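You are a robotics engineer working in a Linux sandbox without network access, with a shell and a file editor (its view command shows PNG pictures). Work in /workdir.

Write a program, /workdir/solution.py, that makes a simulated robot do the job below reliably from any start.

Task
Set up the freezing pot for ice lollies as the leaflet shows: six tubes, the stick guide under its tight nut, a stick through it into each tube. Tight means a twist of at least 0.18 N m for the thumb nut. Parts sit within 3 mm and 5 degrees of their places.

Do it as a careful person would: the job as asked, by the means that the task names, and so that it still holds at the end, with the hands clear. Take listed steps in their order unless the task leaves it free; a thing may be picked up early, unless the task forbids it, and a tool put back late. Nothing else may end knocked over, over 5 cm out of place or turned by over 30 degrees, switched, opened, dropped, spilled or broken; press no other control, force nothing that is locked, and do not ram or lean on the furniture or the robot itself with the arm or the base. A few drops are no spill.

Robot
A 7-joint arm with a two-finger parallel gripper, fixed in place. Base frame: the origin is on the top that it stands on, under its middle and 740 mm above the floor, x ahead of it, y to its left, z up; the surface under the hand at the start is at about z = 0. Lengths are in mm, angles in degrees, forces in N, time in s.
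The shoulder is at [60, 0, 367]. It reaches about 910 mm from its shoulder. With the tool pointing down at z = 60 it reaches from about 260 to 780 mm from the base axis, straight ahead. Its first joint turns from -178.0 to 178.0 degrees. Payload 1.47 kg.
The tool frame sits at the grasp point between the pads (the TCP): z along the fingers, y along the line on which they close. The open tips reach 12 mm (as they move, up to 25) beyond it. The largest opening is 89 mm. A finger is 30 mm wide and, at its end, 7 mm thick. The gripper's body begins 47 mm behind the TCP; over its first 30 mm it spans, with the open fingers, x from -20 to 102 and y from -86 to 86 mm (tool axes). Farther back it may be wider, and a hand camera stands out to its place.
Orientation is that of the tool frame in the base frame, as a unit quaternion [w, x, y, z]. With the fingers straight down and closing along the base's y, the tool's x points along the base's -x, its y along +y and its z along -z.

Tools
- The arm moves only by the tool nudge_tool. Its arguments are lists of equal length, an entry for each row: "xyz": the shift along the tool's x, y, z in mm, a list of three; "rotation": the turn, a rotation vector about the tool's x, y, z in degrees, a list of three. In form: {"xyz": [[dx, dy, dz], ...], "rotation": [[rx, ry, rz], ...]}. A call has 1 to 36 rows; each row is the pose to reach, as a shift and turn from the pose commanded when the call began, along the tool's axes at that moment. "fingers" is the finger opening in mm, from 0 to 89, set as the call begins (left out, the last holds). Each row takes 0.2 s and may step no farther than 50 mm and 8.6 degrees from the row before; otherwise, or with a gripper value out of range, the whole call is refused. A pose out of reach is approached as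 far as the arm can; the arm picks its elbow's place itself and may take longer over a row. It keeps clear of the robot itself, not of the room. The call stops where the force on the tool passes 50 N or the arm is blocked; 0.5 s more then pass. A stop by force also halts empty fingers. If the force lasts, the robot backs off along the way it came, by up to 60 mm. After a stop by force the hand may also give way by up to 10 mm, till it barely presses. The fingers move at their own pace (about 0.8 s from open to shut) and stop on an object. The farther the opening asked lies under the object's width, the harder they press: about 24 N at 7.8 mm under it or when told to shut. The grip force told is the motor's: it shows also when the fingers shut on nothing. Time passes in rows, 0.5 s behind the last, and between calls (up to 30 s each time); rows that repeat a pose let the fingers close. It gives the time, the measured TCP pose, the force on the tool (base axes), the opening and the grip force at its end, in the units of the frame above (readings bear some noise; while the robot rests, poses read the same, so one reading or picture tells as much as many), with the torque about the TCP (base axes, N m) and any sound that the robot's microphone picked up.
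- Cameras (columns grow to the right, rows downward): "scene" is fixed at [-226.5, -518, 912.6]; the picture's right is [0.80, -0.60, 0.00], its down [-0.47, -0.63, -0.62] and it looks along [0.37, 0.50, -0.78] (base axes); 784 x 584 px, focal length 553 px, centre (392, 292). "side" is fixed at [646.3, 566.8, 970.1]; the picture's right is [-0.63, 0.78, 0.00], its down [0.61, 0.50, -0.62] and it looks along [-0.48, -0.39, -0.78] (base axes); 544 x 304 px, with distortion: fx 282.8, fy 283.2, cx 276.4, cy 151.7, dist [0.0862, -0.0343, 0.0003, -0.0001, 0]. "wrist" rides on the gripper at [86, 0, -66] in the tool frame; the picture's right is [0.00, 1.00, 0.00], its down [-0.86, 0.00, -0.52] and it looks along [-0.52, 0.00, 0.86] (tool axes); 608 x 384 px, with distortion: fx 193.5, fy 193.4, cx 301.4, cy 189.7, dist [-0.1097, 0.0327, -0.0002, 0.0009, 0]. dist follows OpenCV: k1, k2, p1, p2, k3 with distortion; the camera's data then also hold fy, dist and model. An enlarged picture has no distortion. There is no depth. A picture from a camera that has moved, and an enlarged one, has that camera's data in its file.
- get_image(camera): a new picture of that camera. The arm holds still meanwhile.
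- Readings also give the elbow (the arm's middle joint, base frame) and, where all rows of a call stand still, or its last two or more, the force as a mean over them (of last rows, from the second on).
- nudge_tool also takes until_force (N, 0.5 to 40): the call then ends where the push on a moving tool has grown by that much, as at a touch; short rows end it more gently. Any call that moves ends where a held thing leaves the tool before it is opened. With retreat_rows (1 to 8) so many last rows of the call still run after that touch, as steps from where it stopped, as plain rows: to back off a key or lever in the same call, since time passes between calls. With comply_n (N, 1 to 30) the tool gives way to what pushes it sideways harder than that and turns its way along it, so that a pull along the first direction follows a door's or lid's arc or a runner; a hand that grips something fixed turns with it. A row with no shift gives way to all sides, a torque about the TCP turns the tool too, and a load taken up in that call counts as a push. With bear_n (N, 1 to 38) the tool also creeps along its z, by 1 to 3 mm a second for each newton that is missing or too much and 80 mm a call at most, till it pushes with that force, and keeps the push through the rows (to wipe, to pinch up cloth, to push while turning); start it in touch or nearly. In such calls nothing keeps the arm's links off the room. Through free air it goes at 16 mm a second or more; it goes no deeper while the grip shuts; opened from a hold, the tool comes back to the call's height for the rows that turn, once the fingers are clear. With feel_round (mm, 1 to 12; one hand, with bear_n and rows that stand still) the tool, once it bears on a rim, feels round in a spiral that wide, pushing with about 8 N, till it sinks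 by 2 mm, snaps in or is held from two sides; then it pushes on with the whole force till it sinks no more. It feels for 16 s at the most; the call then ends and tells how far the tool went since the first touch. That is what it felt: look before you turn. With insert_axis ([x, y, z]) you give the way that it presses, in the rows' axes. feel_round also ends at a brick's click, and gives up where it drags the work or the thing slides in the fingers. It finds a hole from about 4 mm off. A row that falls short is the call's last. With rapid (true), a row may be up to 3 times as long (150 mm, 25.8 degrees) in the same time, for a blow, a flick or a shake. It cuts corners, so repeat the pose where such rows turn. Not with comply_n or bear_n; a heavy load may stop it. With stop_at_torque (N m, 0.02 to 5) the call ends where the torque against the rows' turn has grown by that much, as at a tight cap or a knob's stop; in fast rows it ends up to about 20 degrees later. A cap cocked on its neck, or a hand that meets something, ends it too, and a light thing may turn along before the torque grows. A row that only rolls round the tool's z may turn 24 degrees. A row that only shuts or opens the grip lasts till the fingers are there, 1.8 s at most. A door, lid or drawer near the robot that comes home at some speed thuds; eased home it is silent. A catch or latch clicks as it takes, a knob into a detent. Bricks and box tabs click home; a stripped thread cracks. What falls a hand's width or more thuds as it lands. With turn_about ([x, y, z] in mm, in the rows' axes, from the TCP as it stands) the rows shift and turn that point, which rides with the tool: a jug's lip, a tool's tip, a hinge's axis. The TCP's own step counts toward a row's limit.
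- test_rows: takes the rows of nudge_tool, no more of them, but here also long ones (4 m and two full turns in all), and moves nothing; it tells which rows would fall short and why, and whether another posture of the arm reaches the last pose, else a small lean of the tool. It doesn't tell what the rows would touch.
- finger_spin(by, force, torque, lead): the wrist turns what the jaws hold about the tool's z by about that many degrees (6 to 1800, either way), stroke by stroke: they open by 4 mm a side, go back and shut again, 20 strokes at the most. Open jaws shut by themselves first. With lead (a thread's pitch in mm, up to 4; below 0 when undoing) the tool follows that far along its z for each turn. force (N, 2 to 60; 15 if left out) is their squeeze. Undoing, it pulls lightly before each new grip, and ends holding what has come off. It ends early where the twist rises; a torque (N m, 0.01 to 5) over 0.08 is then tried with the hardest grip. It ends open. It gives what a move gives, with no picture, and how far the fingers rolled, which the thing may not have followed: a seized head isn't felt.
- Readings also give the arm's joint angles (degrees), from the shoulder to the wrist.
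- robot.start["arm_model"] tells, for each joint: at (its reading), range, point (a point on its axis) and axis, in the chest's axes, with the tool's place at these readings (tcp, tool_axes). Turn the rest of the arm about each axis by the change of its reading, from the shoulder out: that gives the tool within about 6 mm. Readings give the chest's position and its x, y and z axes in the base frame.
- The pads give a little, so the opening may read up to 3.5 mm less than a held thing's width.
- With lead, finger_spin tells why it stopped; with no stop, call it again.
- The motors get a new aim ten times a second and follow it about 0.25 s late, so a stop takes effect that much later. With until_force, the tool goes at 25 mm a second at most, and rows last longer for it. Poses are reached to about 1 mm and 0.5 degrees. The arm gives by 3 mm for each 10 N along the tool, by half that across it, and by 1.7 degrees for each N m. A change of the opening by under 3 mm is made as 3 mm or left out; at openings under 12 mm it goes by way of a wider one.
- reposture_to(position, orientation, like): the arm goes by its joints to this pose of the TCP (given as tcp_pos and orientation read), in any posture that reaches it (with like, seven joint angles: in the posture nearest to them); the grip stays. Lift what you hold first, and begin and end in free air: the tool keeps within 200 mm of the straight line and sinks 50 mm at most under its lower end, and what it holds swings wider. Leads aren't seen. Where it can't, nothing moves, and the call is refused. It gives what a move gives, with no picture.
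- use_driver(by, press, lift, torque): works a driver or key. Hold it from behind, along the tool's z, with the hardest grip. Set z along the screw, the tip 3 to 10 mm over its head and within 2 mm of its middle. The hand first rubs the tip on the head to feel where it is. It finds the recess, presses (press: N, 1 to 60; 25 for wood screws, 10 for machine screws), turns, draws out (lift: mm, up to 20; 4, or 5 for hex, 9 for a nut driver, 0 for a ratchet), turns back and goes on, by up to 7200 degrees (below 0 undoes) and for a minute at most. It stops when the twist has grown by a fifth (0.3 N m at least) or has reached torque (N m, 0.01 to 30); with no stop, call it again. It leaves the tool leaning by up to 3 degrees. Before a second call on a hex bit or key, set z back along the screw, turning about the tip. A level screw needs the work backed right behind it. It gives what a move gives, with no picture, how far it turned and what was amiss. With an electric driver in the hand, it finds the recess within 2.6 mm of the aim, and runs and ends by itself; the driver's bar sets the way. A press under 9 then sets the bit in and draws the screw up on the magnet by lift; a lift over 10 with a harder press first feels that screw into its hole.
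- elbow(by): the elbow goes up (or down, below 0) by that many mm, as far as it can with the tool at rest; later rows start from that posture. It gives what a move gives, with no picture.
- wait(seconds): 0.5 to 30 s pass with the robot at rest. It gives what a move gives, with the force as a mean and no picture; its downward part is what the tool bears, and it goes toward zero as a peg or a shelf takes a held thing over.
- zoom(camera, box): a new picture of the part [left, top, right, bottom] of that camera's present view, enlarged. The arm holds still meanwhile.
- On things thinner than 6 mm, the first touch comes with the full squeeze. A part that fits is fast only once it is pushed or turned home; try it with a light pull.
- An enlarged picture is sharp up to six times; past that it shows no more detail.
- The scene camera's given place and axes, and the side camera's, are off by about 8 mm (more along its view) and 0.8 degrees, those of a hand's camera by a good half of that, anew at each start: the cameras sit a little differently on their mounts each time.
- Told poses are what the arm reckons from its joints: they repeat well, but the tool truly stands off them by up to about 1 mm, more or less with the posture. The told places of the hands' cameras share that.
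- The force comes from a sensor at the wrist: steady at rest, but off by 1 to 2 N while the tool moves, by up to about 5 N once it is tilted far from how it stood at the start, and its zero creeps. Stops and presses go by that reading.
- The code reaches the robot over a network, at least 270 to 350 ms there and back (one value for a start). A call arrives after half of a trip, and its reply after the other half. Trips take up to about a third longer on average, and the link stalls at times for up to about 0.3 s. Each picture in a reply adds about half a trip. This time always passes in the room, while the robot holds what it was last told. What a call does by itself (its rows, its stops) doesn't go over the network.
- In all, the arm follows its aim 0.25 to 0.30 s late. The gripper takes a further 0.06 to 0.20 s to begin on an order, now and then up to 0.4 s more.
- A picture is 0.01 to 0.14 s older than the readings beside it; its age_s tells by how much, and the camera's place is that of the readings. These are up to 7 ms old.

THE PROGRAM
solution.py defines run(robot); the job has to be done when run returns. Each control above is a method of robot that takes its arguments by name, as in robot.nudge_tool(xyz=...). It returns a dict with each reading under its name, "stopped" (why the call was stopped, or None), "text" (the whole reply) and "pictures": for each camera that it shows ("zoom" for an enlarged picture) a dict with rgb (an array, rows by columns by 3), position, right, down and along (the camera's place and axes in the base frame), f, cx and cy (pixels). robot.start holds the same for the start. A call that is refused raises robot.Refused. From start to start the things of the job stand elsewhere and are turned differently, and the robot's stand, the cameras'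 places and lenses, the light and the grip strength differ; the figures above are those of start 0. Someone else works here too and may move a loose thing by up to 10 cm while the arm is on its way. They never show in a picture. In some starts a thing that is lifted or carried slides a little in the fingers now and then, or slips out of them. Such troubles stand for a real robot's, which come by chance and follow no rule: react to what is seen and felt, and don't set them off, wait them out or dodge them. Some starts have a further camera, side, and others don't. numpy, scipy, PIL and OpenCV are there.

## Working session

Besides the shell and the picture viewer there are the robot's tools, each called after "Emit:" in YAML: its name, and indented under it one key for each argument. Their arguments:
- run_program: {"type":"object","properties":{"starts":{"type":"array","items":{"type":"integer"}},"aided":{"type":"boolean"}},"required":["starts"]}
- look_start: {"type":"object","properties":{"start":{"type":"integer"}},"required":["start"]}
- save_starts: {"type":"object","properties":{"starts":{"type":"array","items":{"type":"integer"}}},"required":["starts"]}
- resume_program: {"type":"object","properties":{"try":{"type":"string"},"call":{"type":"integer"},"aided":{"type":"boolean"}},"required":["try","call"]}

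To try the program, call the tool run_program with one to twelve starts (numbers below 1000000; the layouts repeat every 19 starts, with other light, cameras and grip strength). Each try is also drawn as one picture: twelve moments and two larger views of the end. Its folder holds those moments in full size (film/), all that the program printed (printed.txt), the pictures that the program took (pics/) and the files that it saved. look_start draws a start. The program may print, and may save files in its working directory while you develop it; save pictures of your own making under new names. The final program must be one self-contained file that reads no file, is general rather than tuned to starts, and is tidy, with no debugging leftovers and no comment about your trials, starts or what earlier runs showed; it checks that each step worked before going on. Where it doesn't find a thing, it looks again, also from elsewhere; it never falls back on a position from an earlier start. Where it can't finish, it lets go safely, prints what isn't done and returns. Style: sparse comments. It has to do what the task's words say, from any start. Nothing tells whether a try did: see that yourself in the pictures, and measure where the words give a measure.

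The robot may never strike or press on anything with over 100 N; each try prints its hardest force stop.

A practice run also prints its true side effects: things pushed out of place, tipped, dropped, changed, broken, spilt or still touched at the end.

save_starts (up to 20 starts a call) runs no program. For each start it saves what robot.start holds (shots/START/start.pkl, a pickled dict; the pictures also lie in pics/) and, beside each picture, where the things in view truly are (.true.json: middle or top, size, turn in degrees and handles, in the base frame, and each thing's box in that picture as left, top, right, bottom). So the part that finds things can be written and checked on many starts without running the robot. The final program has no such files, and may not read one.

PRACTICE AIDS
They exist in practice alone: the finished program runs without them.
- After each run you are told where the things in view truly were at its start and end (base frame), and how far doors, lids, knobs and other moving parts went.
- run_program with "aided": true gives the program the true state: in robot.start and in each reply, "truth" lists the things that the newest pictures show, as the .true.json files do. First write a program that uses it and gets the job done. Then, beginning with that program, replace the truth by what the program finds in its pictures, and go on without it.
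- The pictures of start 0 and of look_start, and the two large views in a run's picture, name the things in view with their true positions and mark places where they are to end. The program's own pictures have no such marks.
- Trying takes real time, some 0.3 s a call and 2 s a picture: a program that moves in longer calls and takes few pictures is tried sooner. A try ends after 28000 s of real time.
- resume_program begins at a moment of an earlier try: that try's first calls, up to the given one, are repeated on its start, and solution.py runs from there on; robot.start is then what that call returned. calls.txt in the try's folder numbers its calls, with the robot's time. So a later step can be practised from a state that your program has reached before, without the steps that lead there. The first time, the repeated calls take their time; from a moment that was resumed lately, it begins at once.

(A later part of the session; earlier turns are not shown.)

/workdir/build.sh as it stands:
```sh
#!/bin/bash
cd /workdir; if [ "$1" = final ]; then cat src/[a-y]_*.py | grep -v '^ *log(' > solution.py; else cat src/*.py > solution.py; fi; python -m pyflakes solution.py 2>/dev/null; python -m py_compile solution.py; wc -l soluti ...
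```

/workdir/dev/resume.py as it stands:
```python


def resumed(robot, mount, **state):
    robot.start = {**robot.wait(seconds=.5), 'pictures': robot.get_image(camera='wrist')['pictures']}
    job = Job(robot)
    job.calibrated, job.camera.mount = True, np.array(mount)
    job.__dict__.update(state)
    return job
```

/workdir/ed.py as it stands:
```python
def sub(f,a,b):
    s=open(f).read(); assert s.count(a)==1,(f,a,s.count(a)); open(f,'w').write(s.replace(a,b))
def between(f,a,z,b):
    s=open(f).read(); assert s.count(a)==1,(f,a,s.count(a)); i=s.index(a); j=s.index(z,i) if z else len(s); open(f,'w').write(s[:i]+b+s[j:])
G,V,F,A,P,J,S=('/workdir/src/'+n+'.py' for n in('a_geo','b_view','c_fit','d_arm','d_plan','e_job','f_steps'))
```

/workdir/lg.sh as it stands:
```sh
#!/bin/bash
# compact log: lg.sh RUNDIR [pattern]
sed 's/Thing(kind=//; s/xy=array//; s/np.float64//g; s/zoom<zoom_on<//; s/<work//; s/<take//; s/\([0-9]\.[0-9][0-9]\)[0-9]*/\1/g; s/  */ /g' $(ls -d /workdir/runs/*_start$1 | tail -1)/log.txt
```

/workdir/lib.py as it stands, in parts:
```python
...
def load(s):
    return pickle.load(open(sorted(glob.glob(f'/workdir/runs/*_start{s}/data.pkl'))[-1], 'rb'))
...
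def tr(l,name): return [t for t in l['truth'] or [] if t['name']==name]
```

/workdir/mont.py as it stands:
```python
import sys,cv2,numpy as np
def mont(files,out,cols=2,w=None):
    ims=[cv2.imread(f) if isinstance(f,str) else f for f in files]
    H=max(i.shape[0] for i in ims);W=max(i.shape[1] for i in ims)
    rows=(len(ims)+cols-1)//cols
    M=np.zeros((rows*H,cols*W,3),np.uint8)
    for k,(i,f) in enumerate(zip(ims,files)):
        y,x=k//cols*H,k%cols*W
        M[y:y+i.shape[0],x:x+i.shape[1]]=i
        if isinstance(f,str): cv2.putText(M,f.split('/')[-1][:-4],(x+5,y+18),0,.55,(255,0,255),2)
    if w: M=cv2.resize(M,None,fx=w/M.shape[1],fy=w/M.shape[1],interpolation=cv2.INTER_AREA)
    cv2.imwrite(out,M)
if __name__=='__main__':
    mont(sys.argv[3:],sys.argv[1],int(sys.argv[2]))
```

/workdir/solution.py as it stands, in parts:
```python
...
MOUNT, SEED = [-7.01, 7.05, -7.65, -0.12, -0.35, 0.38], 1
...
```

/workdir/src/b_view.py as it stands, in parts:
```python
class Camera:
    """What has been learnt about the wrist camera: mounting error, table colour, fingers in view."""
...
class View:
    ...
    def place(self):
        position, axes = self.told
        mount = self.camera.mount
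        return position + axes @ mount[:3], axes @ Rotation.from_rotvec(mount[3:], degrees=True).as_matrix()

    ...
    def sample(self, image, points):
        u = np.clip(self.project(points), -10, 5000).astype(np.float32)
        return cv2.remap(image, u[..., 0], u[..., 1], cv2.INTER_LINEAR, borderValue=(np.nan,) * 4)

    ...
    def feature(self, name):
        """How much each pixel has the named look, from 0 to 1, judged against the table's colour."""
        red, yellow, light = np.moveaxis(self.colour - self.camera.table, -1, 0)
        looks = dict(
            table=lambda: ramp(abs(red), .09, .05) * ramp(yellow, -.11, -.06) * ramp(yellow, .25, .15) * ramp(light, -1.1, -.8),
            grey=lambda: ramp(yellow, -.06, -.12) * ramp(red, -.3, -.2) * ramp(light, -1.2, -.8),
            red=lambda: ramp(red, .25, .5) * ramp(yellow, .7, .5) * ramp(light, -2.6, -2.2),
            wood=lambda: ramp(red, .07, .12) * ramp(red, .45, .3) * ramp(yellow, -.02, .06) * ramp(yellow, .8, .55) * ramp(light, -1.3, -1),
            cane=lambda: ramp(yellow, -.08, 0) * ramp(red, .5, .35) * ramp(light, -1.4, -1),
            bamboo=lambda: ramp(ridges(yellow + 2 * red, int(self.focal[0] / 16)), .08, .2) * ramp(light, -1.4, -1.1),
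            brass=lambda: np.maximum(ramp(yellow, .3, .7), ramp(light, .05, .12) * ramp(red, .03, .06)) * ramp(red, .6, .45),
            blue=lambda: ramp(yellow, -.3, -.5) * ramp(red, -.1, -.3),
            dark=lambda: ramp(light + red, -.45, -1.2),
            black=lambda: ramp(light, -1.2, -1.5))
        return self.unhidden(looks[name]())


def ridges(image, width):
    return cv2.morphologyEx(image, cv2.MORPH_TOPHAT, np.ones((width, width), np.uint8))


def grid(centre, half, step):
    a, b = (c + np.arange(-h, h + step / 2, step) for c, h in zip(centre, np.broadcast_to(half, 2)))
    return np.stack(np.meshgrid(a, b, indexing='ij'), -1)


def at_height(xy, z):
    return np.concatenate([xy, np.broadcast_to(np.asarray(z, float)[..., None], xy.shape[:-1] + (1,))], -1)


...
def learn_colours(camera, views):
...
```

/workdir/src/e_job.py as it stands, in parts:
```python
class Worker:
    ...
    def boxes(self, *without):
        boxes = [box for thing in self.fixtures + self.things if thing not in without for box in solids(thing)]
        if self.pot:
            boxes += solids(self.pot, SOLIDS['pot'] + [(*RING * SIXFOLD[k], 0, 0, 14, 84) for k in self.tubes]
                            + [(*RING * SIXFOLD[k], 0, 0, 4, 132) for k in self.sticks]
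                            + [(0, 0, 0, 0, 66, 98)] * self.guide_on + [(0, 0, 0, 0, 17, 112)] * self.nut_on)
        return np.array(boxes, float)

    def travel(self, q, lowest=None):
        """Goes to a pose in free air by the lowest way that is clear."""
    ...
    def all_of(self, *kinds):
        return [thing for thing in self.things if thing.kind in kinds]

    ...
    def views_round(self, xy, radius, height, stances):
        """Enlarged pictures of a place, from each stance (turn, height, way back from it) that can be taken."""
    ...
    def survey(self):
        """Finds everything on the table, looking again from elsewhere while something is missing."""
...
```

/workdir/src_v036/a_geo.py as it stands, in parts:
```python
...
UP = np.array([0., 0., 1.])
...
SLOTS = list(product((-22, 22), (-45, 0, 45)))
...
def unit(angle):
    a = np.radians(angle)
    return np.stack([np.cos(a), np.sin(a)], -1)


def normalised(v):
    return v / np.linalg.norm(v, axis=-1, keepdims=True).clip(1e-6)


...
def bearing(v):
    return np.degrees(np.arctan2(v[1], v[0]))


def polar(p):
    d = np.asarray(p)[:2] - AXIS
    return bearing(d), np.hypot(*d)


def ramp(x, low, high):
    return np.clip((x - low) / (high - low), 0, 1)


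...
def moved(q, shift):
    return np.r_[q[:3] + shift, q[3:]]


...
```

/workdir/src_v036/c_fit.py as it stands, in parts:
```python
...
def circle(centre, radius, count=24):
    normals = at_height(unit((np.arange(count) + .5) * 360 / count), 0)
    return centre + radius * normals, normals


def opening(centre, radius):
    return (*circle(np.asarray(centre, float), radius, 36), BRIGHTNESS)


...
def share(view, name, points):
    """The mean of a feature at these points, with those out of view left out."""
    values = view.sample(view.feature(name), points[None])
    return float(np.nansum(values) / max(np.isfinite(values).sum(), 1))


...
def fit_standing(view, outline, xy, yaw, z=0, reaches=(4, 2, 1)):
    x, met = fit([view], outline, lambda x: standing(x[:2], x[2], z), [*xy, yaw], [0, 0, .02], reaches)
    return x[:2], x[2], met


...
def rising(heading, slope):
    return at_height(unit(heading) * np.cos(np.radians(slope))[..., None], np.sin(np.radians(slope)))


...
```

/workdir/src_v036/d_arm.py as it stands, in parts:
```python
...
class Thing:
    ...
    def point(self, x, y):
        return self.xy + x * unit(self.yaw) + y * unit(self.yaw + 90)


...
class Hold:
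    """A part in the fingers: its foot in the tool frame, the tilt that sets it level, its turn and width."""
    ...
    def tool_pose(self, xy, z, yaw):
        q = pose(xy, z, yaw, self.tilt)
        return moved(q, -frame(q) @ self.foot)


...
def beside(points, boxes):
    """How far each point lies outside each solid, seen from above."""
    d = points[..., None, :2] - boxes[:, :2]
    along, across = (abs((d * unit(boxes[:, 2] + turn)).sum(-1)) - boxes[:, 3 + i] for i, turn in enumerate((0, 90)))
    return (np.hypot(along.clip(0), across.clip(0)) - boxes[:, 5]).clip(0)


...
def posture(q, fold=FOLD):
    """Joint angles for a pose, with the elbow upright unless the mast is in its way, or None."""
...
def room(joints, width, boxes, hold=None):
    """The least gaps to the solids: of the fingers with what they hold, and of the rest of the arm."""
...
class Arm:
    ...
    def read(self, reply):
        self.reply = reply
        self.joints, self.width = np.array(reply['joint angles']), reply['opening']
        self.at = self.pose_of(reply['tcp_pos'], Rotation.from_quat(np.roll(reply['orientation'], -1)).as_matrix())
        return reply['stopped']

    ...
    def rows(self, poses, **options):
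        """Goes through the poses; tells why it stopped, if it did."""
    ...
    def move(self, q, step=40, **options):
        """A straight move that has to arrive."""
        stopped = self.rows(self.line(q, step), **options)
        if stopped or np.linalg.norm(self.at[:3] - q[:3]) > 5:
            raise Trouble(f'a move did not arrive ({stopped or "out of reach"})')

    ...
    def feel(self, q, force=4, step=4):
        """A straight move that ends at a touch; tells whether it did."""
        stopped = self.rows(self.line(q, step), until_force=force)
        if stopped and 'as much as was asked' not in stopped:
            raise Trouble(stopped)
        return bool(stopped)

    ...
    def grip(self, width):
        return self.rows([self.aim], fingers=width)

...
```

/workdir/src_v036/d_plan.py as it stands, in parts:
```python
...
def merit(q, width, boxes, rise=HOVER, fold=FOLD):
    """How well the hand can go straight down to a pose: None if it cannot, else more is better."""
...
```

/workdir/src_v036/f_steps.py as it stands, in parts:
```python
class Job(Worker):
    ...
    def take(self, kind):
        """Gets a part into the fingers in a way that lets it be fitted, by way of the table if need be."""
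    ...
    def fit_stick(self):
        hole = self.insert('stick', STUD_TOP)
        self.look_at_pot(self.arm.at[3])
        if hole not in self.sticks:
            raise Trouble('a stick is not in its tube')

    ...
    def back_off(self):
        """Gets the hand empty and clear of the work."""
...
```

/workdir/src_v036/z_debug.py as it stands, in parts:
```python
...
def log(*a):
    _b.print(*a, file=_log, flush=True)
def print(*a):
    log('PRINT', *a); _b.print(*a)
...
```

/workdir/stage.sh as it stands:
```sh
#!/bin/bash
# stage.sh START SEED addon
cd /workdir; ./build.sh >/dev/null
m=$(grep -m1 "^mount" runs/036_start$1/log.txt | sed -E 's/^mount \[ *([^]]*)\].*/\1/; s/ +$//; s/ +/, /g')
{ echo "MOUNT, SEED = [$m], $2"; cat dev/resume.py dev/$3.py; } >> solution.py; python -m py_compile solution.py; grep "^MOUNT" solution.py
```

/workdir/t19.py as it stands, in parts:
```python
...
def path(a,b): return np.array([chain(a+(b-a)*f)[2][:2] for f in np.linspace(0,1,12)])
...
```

View /tmp/a.png

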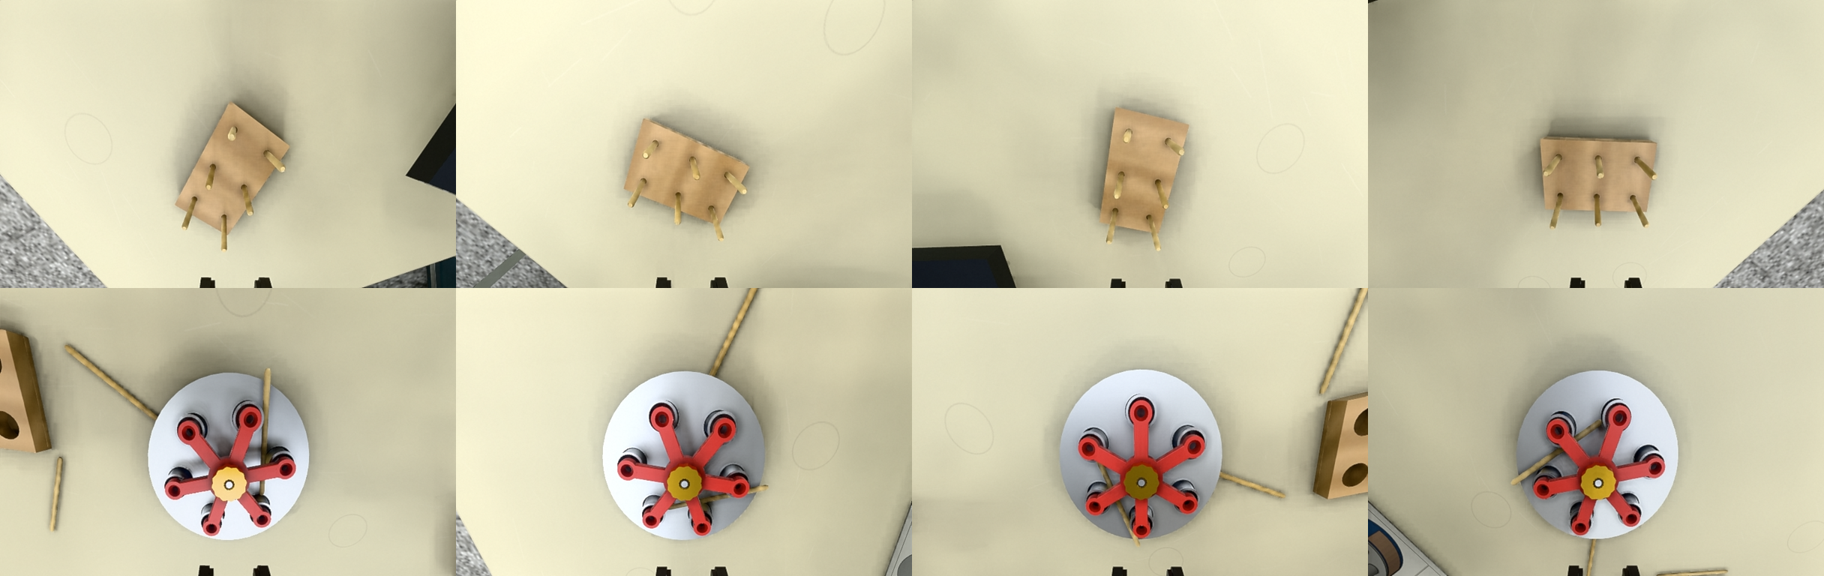

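```bash
cd /workdir && cat > dev/stickdrops.py <<'E'


def _run(robot):
    job = resumed(robot, MOUNT, tubes=set(range(6)), guide_on=True, nut_on=True, tight=True)
    arm, rng = job.arm, np.random.default_rng(SEED)
    job.back_off(); job.survey()
    block = job.all_of('stick block')[0]
    for n, mode in enumerate(['fit', 'pot', 'fit', 'pot', 'block', 'block'] if SEED % 2 else ['pot', 'fit', 'pot', 'block', 'pot', 'block']):
        try:
            if mode == 'fit':
                job.fit_stick(); continue
            job.take('stick')
            at = block.xy if mode == 'block' else job.pot.xy
            for _ in range(50):
                lean = Hold('stick', job.hold.foot, rng.uniform(-30, 30) if mode == 'block' else rng.uniform(-12, 12))
                q = lean.tool_pose(at + rng.uniform(10, 70) * unit(rng.uniform(0, 360)), 55 if mode == 'block' else 135, polar(at)[0] + rng.uniform(-90, 90))
                if merit(q, 20, job.boxes()) is not None and min(room(posture(q), 6, job.boxes(), job.hold)) > 4: break
            job.travel(moved(q, 90 * UP * (mode == 'block'))); arm.feel(q, 2, 5)
            arm.grip(22)
            job.hold = None
            arm.rows([arm.aim] * 6); arm.move(moved(arm.aim, 70 * UP))
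            log('STAGED', n)
            job.views_round(at, 150, 40, [(turn, 250, -35) for turn in (-120, -40, 40, 120)])
        except Trouble as e:
            print(e); job.back_off()
E
./stage.sh 172 3 stickdrops
```

```text
MOUNT, SEED = [-7.01, 7.05, -7.65, -0.12, -0.35, 0.38], 3
```

Emit:
resume_program:
  try: "036_start172"
  call: 267
  aided: true

```text
start 172: the program ran to its end; ended at 825 s after 159 calls; force stops 0; side effects: none; picture: runs/039_start172/film.png
truly, at the start (base frame, mm): freezing pot middle [569.0, -61.0, 56.0], turned 34.0 degrees; lolly tube middle [462.0, -281.0, 38.0], turned -55.0 degrees; lolly tube middle [588.0, -251.0, 38.0], turned 42.0 degrees; lolly tube middle [670.0, -355.0, 38.0], turned 167.0 degrees; lolly tube middle [777.0, -46.0, 38.0], turned 4.0 degrees; lolly tube middle [527.0, -228.0, 38.0], turned 85.0 degrees; lolly tube middle [681.0, -162.0, 38.0], turned 156.0 degrees; stick guide middle [388.0, 27.0, 6.0], turned 130.0 degrees; bamboo stick middle [345.0, 321.0, 68.0], turned 166.0 degrees; bamboo stick middle [303.0, 332.0, 68.0], turned 166.0 degrees; bamboo stick middle [335.0, 277.0, 68.0], turned 166.0 degrees; bamboo stick middle [292.0, 288.0, 68.0], turned 166.0 degrees; bamboo stick middle [324.0, 234.0, 68.0], turned 166.0 degrees; bamboo stick middle [281.0, 244.0, 68.0], turned 166.0 degrees; thumb nut middle [451.0, -156.0, 7.0], turned -172.0 degrees; leaflet middle [245.0, -328.0, 133.0], turned 141.0 degrees
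truly, at the end (base frame, mm): freezing pot middle [569.0, -62.0, 56.0], turned 34.0 degrees; lolly tube middle [616.0, -31.0, 46.0], turned -32.0 degrees; lolly tube middle [565.0, -6.0, 46.0], turned 14.0 degrees; lolly tube middle [620.0, -86.0, 46.0], turned -170.0 degrees; lolly tube middle [573.0, -118.0, 46.0], turned 48.0 degrees; lolly tube middle [523.0, -93.0, 46.0], turned 98.0 degrees; lolly tube middle [519.0, -38.0, 46.0], turned 159.0 degrees; stick guide middle [569.0, -62.0, 91.0], turned 94.0 degrees; bamboo stick middle [532.0, -63.0, 90.0], turned 17.0 degrees; bamboo stick middle [110.0, 188.0, 3.0], turned -145.0 degrees; bamboo stick middle [611.0, -109.0, 59.0], turned -102.0 degrees; bamboo stick middle [77.0, 274.0, 3.0], turned 171.0 degrees; bamboo stick middle [518.0, -38.0, 72.0], turned 122.0 degrees; bamboo stick middle [522.0, -93.0, 72.0], turned 106.0 degrees; thumb nut middle [569.0, -62.0, 104.0], turned -74.0 degrees; stick block middle [313.0, 283.0, 19.0], turned 166.0 degrees
```

```bash
cd /workdir && ./stage.sh 181 4 stickdrops
```

```text
MOUNT, SEED = [1.71, -1.1, 0.97, 0.41, -0.29, -0.15], 4
```

Emit:
resume_program:
  try: "036_start181"
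  call: 286
  aided: true

```text
start 181: the program ran to its end; ended at 784 s after 124 calls; force stops 0; side effects: none; picture: runs/040_start181/film.png
truly, at the start (base frame, mm): freezing pot middle [520.0, 47.0, 56.0], turned 31.0 degrees; lolly tube middle [625.0, 230.0, 38.0], turned 24.0 degrees; lolly tube middle [593.0, 326.0, 38.0], turned 152.0 degrees; lolly tube middle [704.0, 158.0, 38.0], turned 62.0 degrees; lolly tube middle [660.0, 436.0, 38.0], turned -55.0 degrees; lolly tube middle [373.0, 283.0, 38.0], turned 42.0 degrees; lolly tube middle [769.0, 121.0, 38.0], turned -72.0 degrees; stick guide middle [265.0, -9.0, 6.0], turned -148.0 degrees; bamboo stick middle [258.0, -212.0, 68.0], turned -109.0 degrees; bamboo stick middle [244.0, -254.0, 68.0], turned -109.0 degrees; bamboo stick middle [301.0, -227.0, 68.0], turned -109.0 degrees; bamboo stick middle [286.0, -268.0, 68.0], turned -109.0 degrees; bamboo stick middle [343.0, -242.0, 68.0], turned -109.0 degrees; bamboo stick middle [329.0, -283.0, 68.0], turned -109.0 degrees; thumb nut middle [394.0, 155.0, 7.0], turned 39.0 degrees; stick block middle [293.0, -248.0, 19.0], turned -109.0 degrees
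truly, at the end (base frame, mm): freezing pot middle [520.0, 46.0, 56.0], turned 31.0 degrees; lolly tube middle [473.0, 18.0, 46.0], turned 10.0 degrees; lolly tube middle [570.0, 19.0, 46.0], turned 129.0 degrees; lolly tube middle [472.0, 74.0, 46.0], turned 57.0 degrees; lolly tube middle [569.0, 76.0, 46.0], turned -59.0 degrees; lolly tube middle [519.0, 102.0, 46.0], turned 48.0 degrees; lolly tube middle [522.0, -10.0, 46.0], turned -55.0 degrees; stick guide middle [520.0, 46.0, 91.0], turned -149.0 degrees; bamboo stick middle [258.0, -212.0, 68.0], turned -109.0 degrees; bamboo stick middle [244.0, -254.0, 68.0], turned -109.0 degrees; bamboo stick middle [472.0, 17.0, 72.0], turned -65.0 degrees; bamboo stick middle [385.0, -322.0, 3.0], turned -172.0 degrees; bamboo stick middle [585.0, 64.0, 59.0], turned -37.0 degrees; bamboo stick middle [537.0, 34.0, 108.0], turned -140.0 degrees; thumb nut middle [520.0, 46.0, 104.0], turned 16.0 degrees; stick block middle [293.0, -248.0, 19.0], turned -109.0 degrees
no stick was found that the hand can get at
no stick was found that the hand can get at
```

```bash
cd /workdir && cat > t49.py <<'E'
from lib import *
from PIL import Image
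import re
def sets(d):
    D=pickle.load(open(d+'/data.pkl','rb')); cam=Camera()
    learn_colours(cam,[View(l['pic'],cam,True) for l in D['log'] if l['tag'].startswith('picture<overview')][:8])
    s=d.split('start')[1]
    cam.mount=np.array(re.findall(r'^mount \[(.*?)\]',open(f'runs/036_start{s}/log.txt').read(),re.M)[0].split(),float)
    G=[]; last=-5
    for i,l in enumerate(D['log']):
        if 'views_round' in l['tag']:
            if i!=last+1: G.append([])
            G[-1].append(l); last=i
    return cam,G
if __name__=='__main__':
    rows=[]
    for d in sys.argv[1:]:
        cam,G=sets(d)
        for g in G:
            print(d,len(g),[(t['centre'],t['yaw'],t['tilt']) for t in tr(g[0],'bamboo stick') if t['tilt']>3])
            rows.append(np.hstack([l['pic']['rgb'][40:340,140:470] for l in (g*2)[:2]]))
    rows+=[rows[0]*0]*(-len(rows)%3)
    Image.fromarray(np.vstack([np.hstack(rows[i:i+3]) for i in range(0,len(rows),3)])).save('/tmp/a.png')
E
python t49.py runs/039_start172 runs/040_start181
```

```text
runs/039_start172 4 [([611.0, -109.0, 59.0], -102.0, 90)]
runs/039_start172 4 [([532.0, -63.0, 90.0], 17.0, 57), ([611.0, -109.0, 59.0], -102.0, 90)]
runs/039_start172 4 [([532.0, -63.0, 90.0], 17.0, 57), ([611.0, -109.0, 59.0], -102.0, 90), ([105.0, 270.0, 3.0], -8.0, 90)]
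runs/039_start172 4 [([532.0, -63.0, 90.0], 17.0, 57), ([110.0, 188.0, 3.0], -145.0, 90), ([611.0, -109.0, 59.0], -102.0, 90), ([77.0, 274.0, 3.0], 171.0, 90)]
runs/040_start181 4 [([585.0, 64.0, 59.0], -37.0, 90)]
runs/040_start181 4 [([585.0, 64.0, 59.0], -37.0, 90), ([537.0, 34.0, 108.0], -140.0, 32)]
runs/040_start181 4 [([385.0, -322.0, 3.0], -172.0, 90), ([585.0, 64.0, 59.0], -37.0, 90), ([537.0, 34.0, 108.0], -140.0, 32)]
```

View /tmp/a.png

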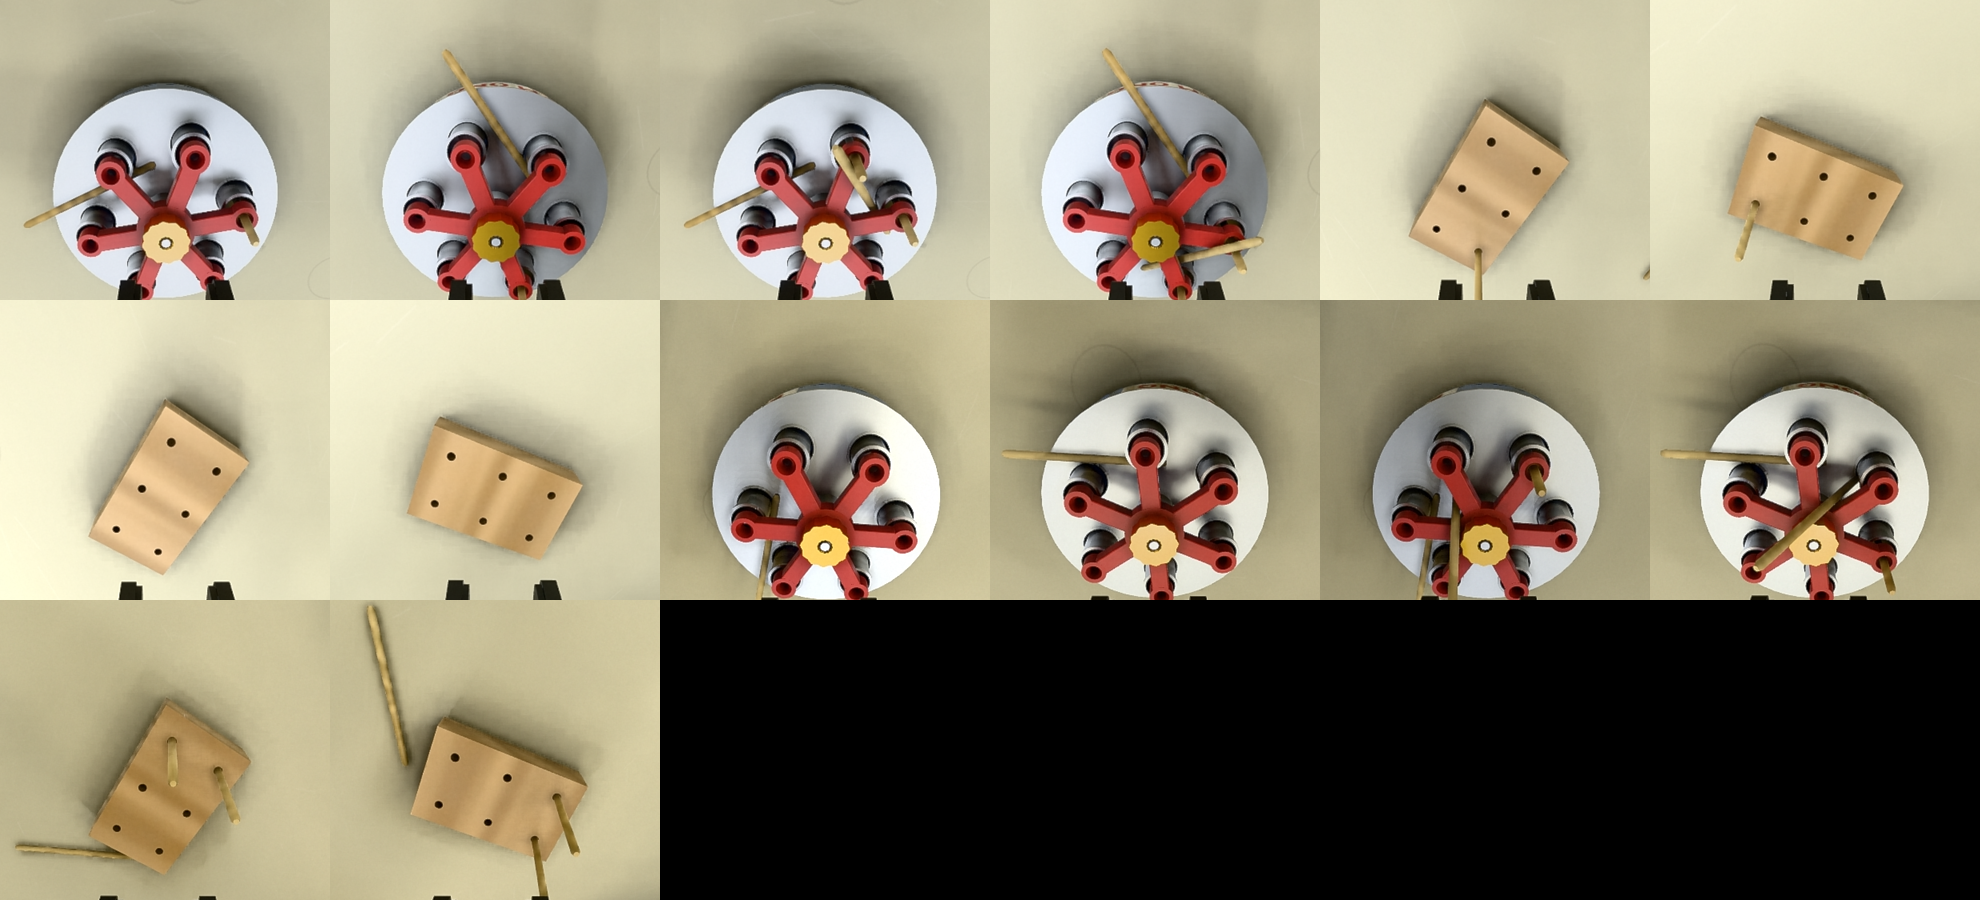

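```bash
cd /workdir && ./lg.sh 181 | grep -B12 -A3 -m1 "no stick" | cut -c1-200; ./lg.sh 181 | grep "^close" | cut -c1-160; cat > t50.py <<'E'
from t49 import *
D=pickle.load(open('runs/040_start181/data.pkl','rb')); cam,_=sets('runs/040_start181')
ims=[]
for l in D['log']:
    if 'look_at<' not in l['tag']: continue
    v=View(l['pic'],cam); xy,yaw,met=fit_standing(v,block_outline,np.array([293.5,-248]),71.); b=Thing('',xy,yaw); im=l['pic']['rgb'].copy()
    print(l['call'],[(round(share(v,'black',circle(np.r_[b.point(*s),38],1.2)[0]),2),round(share(v,'bamboo',np.array([[*b.point(*s),z] for z in range(60,120)])),2)) for s in SLOTS])
    ims.append(im)
Image.fromarray(np.hstack(ims[-3:])).save('/tmp/a.png')
E
python t50.py
```

```text
#109 762s grip [353.6,-261.7,173.5,-70.1,-4.2,-0.2] F[-0.6,0.4,0.0] T0.0 w22.1 [-45,3,3,141,3,40,26] [('heard','thud')]
#110 764s _run_code [353.6,-261.7,173.5,-70.1,-4.2,-0.2] F[-0.7,0.2,-0.1] T0.0 w22.1 [-45,3,3,141,3,40,26] 
#111 765s move [353.2,-261.4,243.4,-70.1,-4.1,0.1] F[-0.1,0.3,-0.5] T-0.01 w22.1 [-45,-5,2,137,3,52,26] 
STAGED 3
#112 768s swing<travel<views_round [259.5,-256.2,249.9,-166.8,0.1,-0.0] F[-0.5,0.2,0.0] T0.01 w22.1 [-52,-22,0,152,0,50,115] 
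#113 pic25 views_round [('stick',[244,-254,68],-109,0)]
#114 771s swing<travel<views_round [295.6,-282.9,249.9,-86.8,-0.1,-0.2] F[-0.5,0.5,-0.1] T0.0 w22.1 [-48,-13,-2,144,-1,49,37] 
#115 pic26 views_round []
#116 774s swing<travel<views_round [328.5,-252.0,249.4,-6.9,-0.2,-0.1] F[-0.6,0.3,-0.1] T0.0 w22.1 [-39,-13,-4,144,-2,49,-35] 
#117 pic27 views_round []
#118 777s swing<travel<views_round [303.5,-214.4,249.5,73.2,-0.0,0.0] F[-0.1,0.0,-0.3] T0.0 w22.1 [-39,-22,-3,153,-1,50,-114] 
#119 pic28 views_round []
PRINT no stick was found that the hand can get at
#120 779s grip<back_off [303.7,-214.5,249.5,73.1,-0.0,0.0] F[-0.2,0.1,-0.3] T0.0 w34.7 [-39,-22,-2,152,-1,50,-114] 
#121 780s back_off [303.6,-214.4,260.1,73.1,-0.1,-0.1] F[-0.3,0.4,-0.2] T-0.01 w34.7 [-39,-24,-3,152,-1,52,-113] 
#122 781s back_off [307.2,-218.3,259.7,73.1,0.2,0.0] F[-0.4,0.2,-0.1] T0.0 w34.7 [-39,-22,-3,151,-1,52,-114] 
close 'stick block', ([ 292., -248.]), yaw=(66.31), z=0.0, slope=0.0, doubtful=False) -> [ 293.45 -248.46] 70.8 0.9 0.93
close 'stick block', ([ 293.45, -248.46]), yaw=(70.75), z=0.0, slope=0.0, doubtful=np.False_) -> [ 292.62 -248.07] 70.8 0.92 0.94
close 'stick block', ([ 292.62, -248.07]), yaw=(70.82), z=0.0, slope=0.0, doubtful=np.False_) -> [ 293.15 -247.5 ] 71.1 0.92 0.94
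close 'stick block', ([ 293.15, -247.5 ]), yaw=(71.09), z=0.0, slope=0.0, doubtful=np.False_) -> [ 293.54 -248.05] 71.1 0.94 0.86
33 [(0.02, 1.0), (0.0, 1.0), (0.0, 1.0), (0.12, 1.0), (0.75, 1.0), (0.74, 0.48)]
57 [(0.0, 0.31), (0.0, 1.0), (0.0, 1.0), (1.0, 0.01), (0.03, 1.0), (0.17, 1.0)]
77 [(0.0, 1.0), (0.29, 1.0), (0.5, 0.41), (1.0, 0.03), (1.0, 0.0), (0.5, 1.0)]
101 [(1.0, 0.0), (0.01, 1.0), (0.38, 1.0), (1.0, 0.06), (1.0, 0.02), (0.46, 1.0)]
```

```bash
cd /workdir && cat > t46.py <<'E'
from lib import *
import re,os
from multiprocessing import Pool
def f(d):
    try:
        D=pickle.load(open(d+'/data.pkl','rb')); txt=open(d+'/log.txt').read()
        cam=Camera(); learn_colours(cam,[View(l['pic'],cam,True) for l in D['log'] if l['tag'].startswith('picture<overview')][:8])
        mt=re.findall(r'^mount \[(.*?)\]',txt,re.M) or re.findall(r'^mount \[(.*?)\]',open('runs/036_start'+d.split('start')[1]+'/log.txt').read(),re.M)
        cam.mount=np.array(mt[0].split(),float)
    except Exception as e: return []
    if '038_' in d: return []
    out=[]; picks=[(m.start(),np.array([float(m[1]),float(m[2])])) for m in re.finditer(r"^#\d+ \d+s grip<pick\S* \[([-0-9.]+),([-0-9.]+),1[23]\d\.\d.* w[56]\.",txt,re.M)]
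    for m in re.finditer(r"^#\d+ pic(\d+) (\S+).*\nclose Thing\(kind='stick block'.*-> \[(.*?)\] ([-0-9.]+)",txt,re.M):
        i=int(m[1]); b=Thing('stick block',np.array(m[3].split(),float),float(m[4]))
        v=View(D['log'][i]['pic'],cam)
        for k,s in enumerate(SLOTS):
            p=b.point(*s)
            gone=any(at<m.start() and np.linalg.norm(q-p)<18 for at,q in picks) and not any(at>m.start() and np.linalg.norm(q-p)<18 for at,q in picks)
            c,_,met=fit_standing(v,lambda eye:[opening(38*UP,3.5)],p,0,0,(2,1))
            light=np.nanmean(v.sample(v.colour,circle(np.r_[c,38],1.2)[0][None])[0],0)[2]-cam.table[2]
            shaft=share(v,'bamboo',np.array([[*p,z] for z in range(60,120)]))
            out.append((os.path.basename(d),i,k,gone,met,light,shaft,np.linalg.norm(c-p),share(v,'dark',circle(np.r_[c,38],1.2)[0])))
    return out
if __name__=='__main__':
    ds=[d for d in sorted(glob.glob('/workdir/runs/*_start*')) if int(os.path.basename(d)[:3])>=20]
    R=sum(Pool(2).map(f,ds),[]); pickle.dump(R,open('/tmp/slots.pkl','wb')); print(len(R))
    a=np.array([r[3:] for r in R],float)
    for g in 1,0:
        b=a[a[:,0]==g]; print('gone' if g else 'there',len(b))
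        print(' met',np.histogram(b[:,1],np.arange(0,1.11,.1))[0]); print(' light',np.histogram(b[:,2],np.arange(-2.2,-.9,.1))[0],b[:,2].min(),b[:,2].max()); print(' dark',np.histogram(b[:,5],np.arange(0,1.11,.1))[0])
    for r in R:
        if (r[3] and (r[4]<.9 or r[5]>-1.5)) or (not r[3] and r[4]>.8 and r[5]<-1.3): print(r[:4],np.round(r[4:],2))
E
OMP_NUM_THREADS=1 timeout 560 python t46.py | head -70
```

```text
1596
gone 662
 met [  0   0   0   2   3   5   9   1   3   3 636]
 light [87 93 68 75 44 17  2  2  0  1  1  0  0] -3.083101987838745 0.03565263748168945
 dark [ 15   2   0   1   0   1   1   0   1  80 561]
there 934
 met [  0   0   1   6  18  59  80  83 242 284 161]
 light [  0   0   0   0   0   0   0   0   4  25  91 135 181] -1.3842968940734863 -0.014394283294677734
 dark [224 153 162 148 123  78  34  10   2   0   0]
('021_start80', 59, 5, True) [ 0.61 -0.54  0.04  1.94  0.  ]
('021_start80', 67, 4, True) [ 0.64 -0.44  0.13  1.83  0.  ]
('021_start80', 75, 1, True) [ 0.53 -0.46  0.03  2.29  0.  ]
('021_start90', 95, 4, True) [ 0.83 -1.28  0.2   0.11  0.68]
('025_start112', 60, 4, True) [ 0.86 -2.07  0.16  0.48  1.  ]
('025_start97', 107, 4, True) [ 0.33 -1.9   0.06  0.79  1.  ]
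('026_start103', 105, 3, True) [ 0.92 -0.81  0.08  0.49  0.39]
('026_start103', 113, 4, True) [0.5  0.02 0.1  0.31 0.  ]
('026_start103', 141, 5, True) [ 0.58 -0.05  0.02  0.04  0.  ]
('031_start142', 58, 2, False) [ 1.   -1.35  1.    0.13  0.82]
('031_start145', 55, 3, True) [ 1.   -1.5   0.01  0.59  0.92]
('031_start145', 67, 3, True) [ 1.   -1.49  0.09  0.28  0.88]
('031_start147', 64, 4, True) [ 0.75 -1.15  0.15  0.32  0.51]
('031_start147', 68, 3, True) [ 0.58 -0.27  0.19  0.49  0.01]
('031_start147', 88, 3, True) [ 0.69 -0.45  0.19  0.64  0.16]
('031_start149', 51, 4, True) [ 0.5  -0.02  0.32  0.44  0.  ]
('031_start151', 61, 5, True) [ 0.64 -0.63  0.02  1.95  0.  ]
('031_start151', 69, 4, True) [ 0.67 -0.51  0.06  2.25  0.  ]
('035_start154', 73, 4, True) [ 0.44 -1.91  0.07  1.62  1.  ]
('035_start168', 135, 4, True) [ 0.67 -0.54  0.41  0.42  0.15]
('036_start175', 107, 5, True) [ 0.47 -0.19  0.19  0.92  0.  ]
('036_start175', 115, 1, False) [ 1.   -1.34  1.    0.27  0.79]
('036_start175', 115, 4, True) [ 0.64 -0.23  0.14  0.61  0.03]
('036_start175', 135, 1, True) [0.64 0.04 0.07 0.49 0.  ]
('036_start178', 62, 5, False) [ 0.97 -1.38  1.    0.99  0.84]
('036_start179', 53, 3, True) [ 0.81 -2.12  0.1   0.48  0.99]
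('036_start179', 61, 4, True) [ 0.31 -0.26  0.12  1.5   0.  ]
('036_start179', 69, 5, True) [ 0.47 -0.35  0.    0.99  0.  ]
('036_start188', 60, 4, True) [ 0.61 -0.24  0.1   0.54  0.03]
('040_start181', 10, 5, False) [ 1.   -1.31  0.48  1.55  0.77]
```

```bash
cd /workdir && python - <<'E'
from ed import *
sub(V,"black=lambda: ramp(light, -1.2, -1.5))","black=lambda: ramp(light, -1.4, -1.7))")
sub(V,"            brass=lambda:","            shaft=lambda: ramp(ridges(yellow, int(self.focal[0] / 16)), .08, .2) * ramp(yellow, 0, .1) * ramp(red, .45, .35) * ramp(light, -1.8, -1.5),\n            brass=lambda:")
E
cat > t51.py <<'E'
from t49 import *
def shaft_score(views,maps,sticks,known):
    points = sticks[:, None, :3] + np.c_[-58:59:4] * rising(sticks[:, None, 3], sticks[:, None, 4])
    marks = np.array([view.sample(m, points) for view,m in zip(views,maps)])
    marks = np.nansum(marks,0)/(np.isfinite(marks).sum(0)+.3)
    free = beside(points,known).min(-1)>1
    return (marks*free*(points[...,2]>1)).mean(1)
def find(views,centre,known):
    maps=[cv2.GaussianBlur(v.feature('shaft'),(0,0),v.focal[0]/250) for v in views]
    cells=grid(centre,160,3); P=[]
    for z in range(3,160,3):
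        p=at_height(cells,z); m=np.array([v.sample(a,p) for v,a in zip(views,maps)])
        P.append(p[np.nansum(m,0)>.5*len(views)])
    P=np.vstack(P); P=P[beside(P,known).min(-1)>1]
    if len(P)<2: return 0,None,0
    a,b=P[np.random.default_rng(0).integers(len(P),size=(2,20000))]
    d=b-a; ok=np.linalg.norm(d,axis=1)>25; a,d=a[ok],normalised(d[ok])
    if not len(a): return 0,None,0
    S=np.c_[a+55*d,bearing(d.T),np.degrees(np.arcsin(d[:,2]))]
    s=S[shaft_score(views,maps,S,known).argmax()]
    changes = np.array(list(product((-1, 0, 1), repeat=5))) * [1, 1, 1, 2, 2]
    for step in 3,3,2,2,1,1,1,.5,.5:
        nb=s+step*changes; sc=shaft_score(views,maps,nb,known); s=nb[sc.argmax()]
    return sc.max(),s,len(P)
for d in sys.argv[1:]:
    cam,G=sets(d)
    for g in G:
        views=[View(l['pic'],cam) for l in g]; centre=np.mean([v.place()[0][:2] for v in views],0)
        T={tuple(t['centre']):t for l in g for t in l['truth']}.values()
        known=np.array([(*t['centre'][:2],0,0,0,6,0) for t in T if t['name']=='bamboo stick' and t['tilt']<4]+[(*t['centre'][:2],0,0,0,17,0) for t in T if t['name']=='thumb nut']+[(0,0,0,0,0,1,0)],float)
        print(d[5:],centre.round(),[(t['centre'],t['yaw'],t['tilt']) for t in T if t['name']=='bamboo stick' and t['tilt']>3 and np.linalg.norm(t['centre'][:2]-centre)<200])
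        for _ in range(3):
            t=time.time(); sc,s,n=find(views,centre,known); print('   ',round(sc,2),s,n,round(time.time()-t,1))
            if sc<.4: break
            known=np.vstack([known,(*s[:2],s[3],60*np.cos(np.radians(s[4])),0,6,0)])
E
python t51.py runs/038_start172 runs/039_start172 runs/040_start181
```

```text
038_start172 [318. 289.] []
    0 None 0 0.1
038_start172 [577. -63.] [([622.0, -203.0, 3.0], -165.0, 90)]
    0.81 [ 621.79 -210.64    8.47  -75.07   -7.34] 469 0.3
    0 None 0 0.1
038_start172 [318. 289.] []
    0 None 0 0.1
038_start172 [577. -63.] [([520.0, -65.0, 59.0], 145.0, 90), ([622.0, -203.0, 3.0], -165.0, 90)]
    0.82 [ 622.18 -210.85    8.47  -75.07   -7.34] 1177 0.4
    0.68 [ 518.16  -66.4    60.5  -125.54   -1.  ] 716 0.4
    0.39 [ 504.95  -72.45   21.94 -125.31   11.22] 67 0.2
038_start172 [318. 287.] []
    0 None 0 0.1
038_start172 [576. -63.] [([520.0, -65.0, 59.0], 145.0, 90), ([622.0, -203.0, 3.0], -165.0, 90)]
    0.81 [ 622.41 -211.82    8.02  -75.05   -6.82] 1203 0.3
    0.68 [ 518.49  -66.16   61.6  -125.54   -1.34] 726 0.4
    0.26 [531.65 -44.87  56.97 -75.47  74.39] 69 0.1
039_start172 [584. -64.] [([611.0, -109.0, 59.0], -102.0, 90)]
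    0.63 [ 610.59 -110.22   60.5   167.91    1.  ] 372 0.3
    0 None 0 0.1
039_start172 [584. -64.] [([532.0, -63.0, 90.0], 17.0, 57), ([611.0, -109.0, 59.0], -102.0, 90)]
    0.63 [ 610.77 -109.96   61.52  168.47    1.9 ] 1382 0.4
    0.62 [531.72 -65.27  90.93 -95.76  36.77] 1024 0.4
    0.42 [538.11 -75.76  24.8  -95.34  15.33] 140 0.4
039_start172 [323. 293.] []
    0 None 0 0.1
039_start172 [323. 293.] []
    0 None 0 0.1
040_start181 [537.  47.] [([585.0, 64.0, 59.0], -37.0, 90)]
    0.63 [ 584.68   63.81   60.07 -127.41    1.68] 385 0.4
    0.21 [515.97  27.09  76.   168.87  61.3 ] 4 0.2
040_start181 [537.  47.] [([585.0, 64.0, 59.0], -37.0, 90), ([537.0, 34.0, 108.0], -140.0, 32)]
    0.76 [ 536.27   36.33  111.9  -120.26  -59.94] 689 0.3
    0.64 [ 584.68   64.11   60.35 -127.57    2.49] 415 0.3
    0.39 [546.62  38.58 135.4   58.31  59.75] 30 0.3
040_start181 [ 305. -260.] [([385.0, -322.0, 3.0], -172.0, 90)]
    0.9 [ 385.98 -323.39    2.65  -81.13   -1.45] 731 0.3
    0.41 [ 368.5  -255.13   55.65  -82.66   69.46] 105 0.4
    0.35 [ 354.87 -295.07   63.52   33.96   69.07] 71 0.5
```

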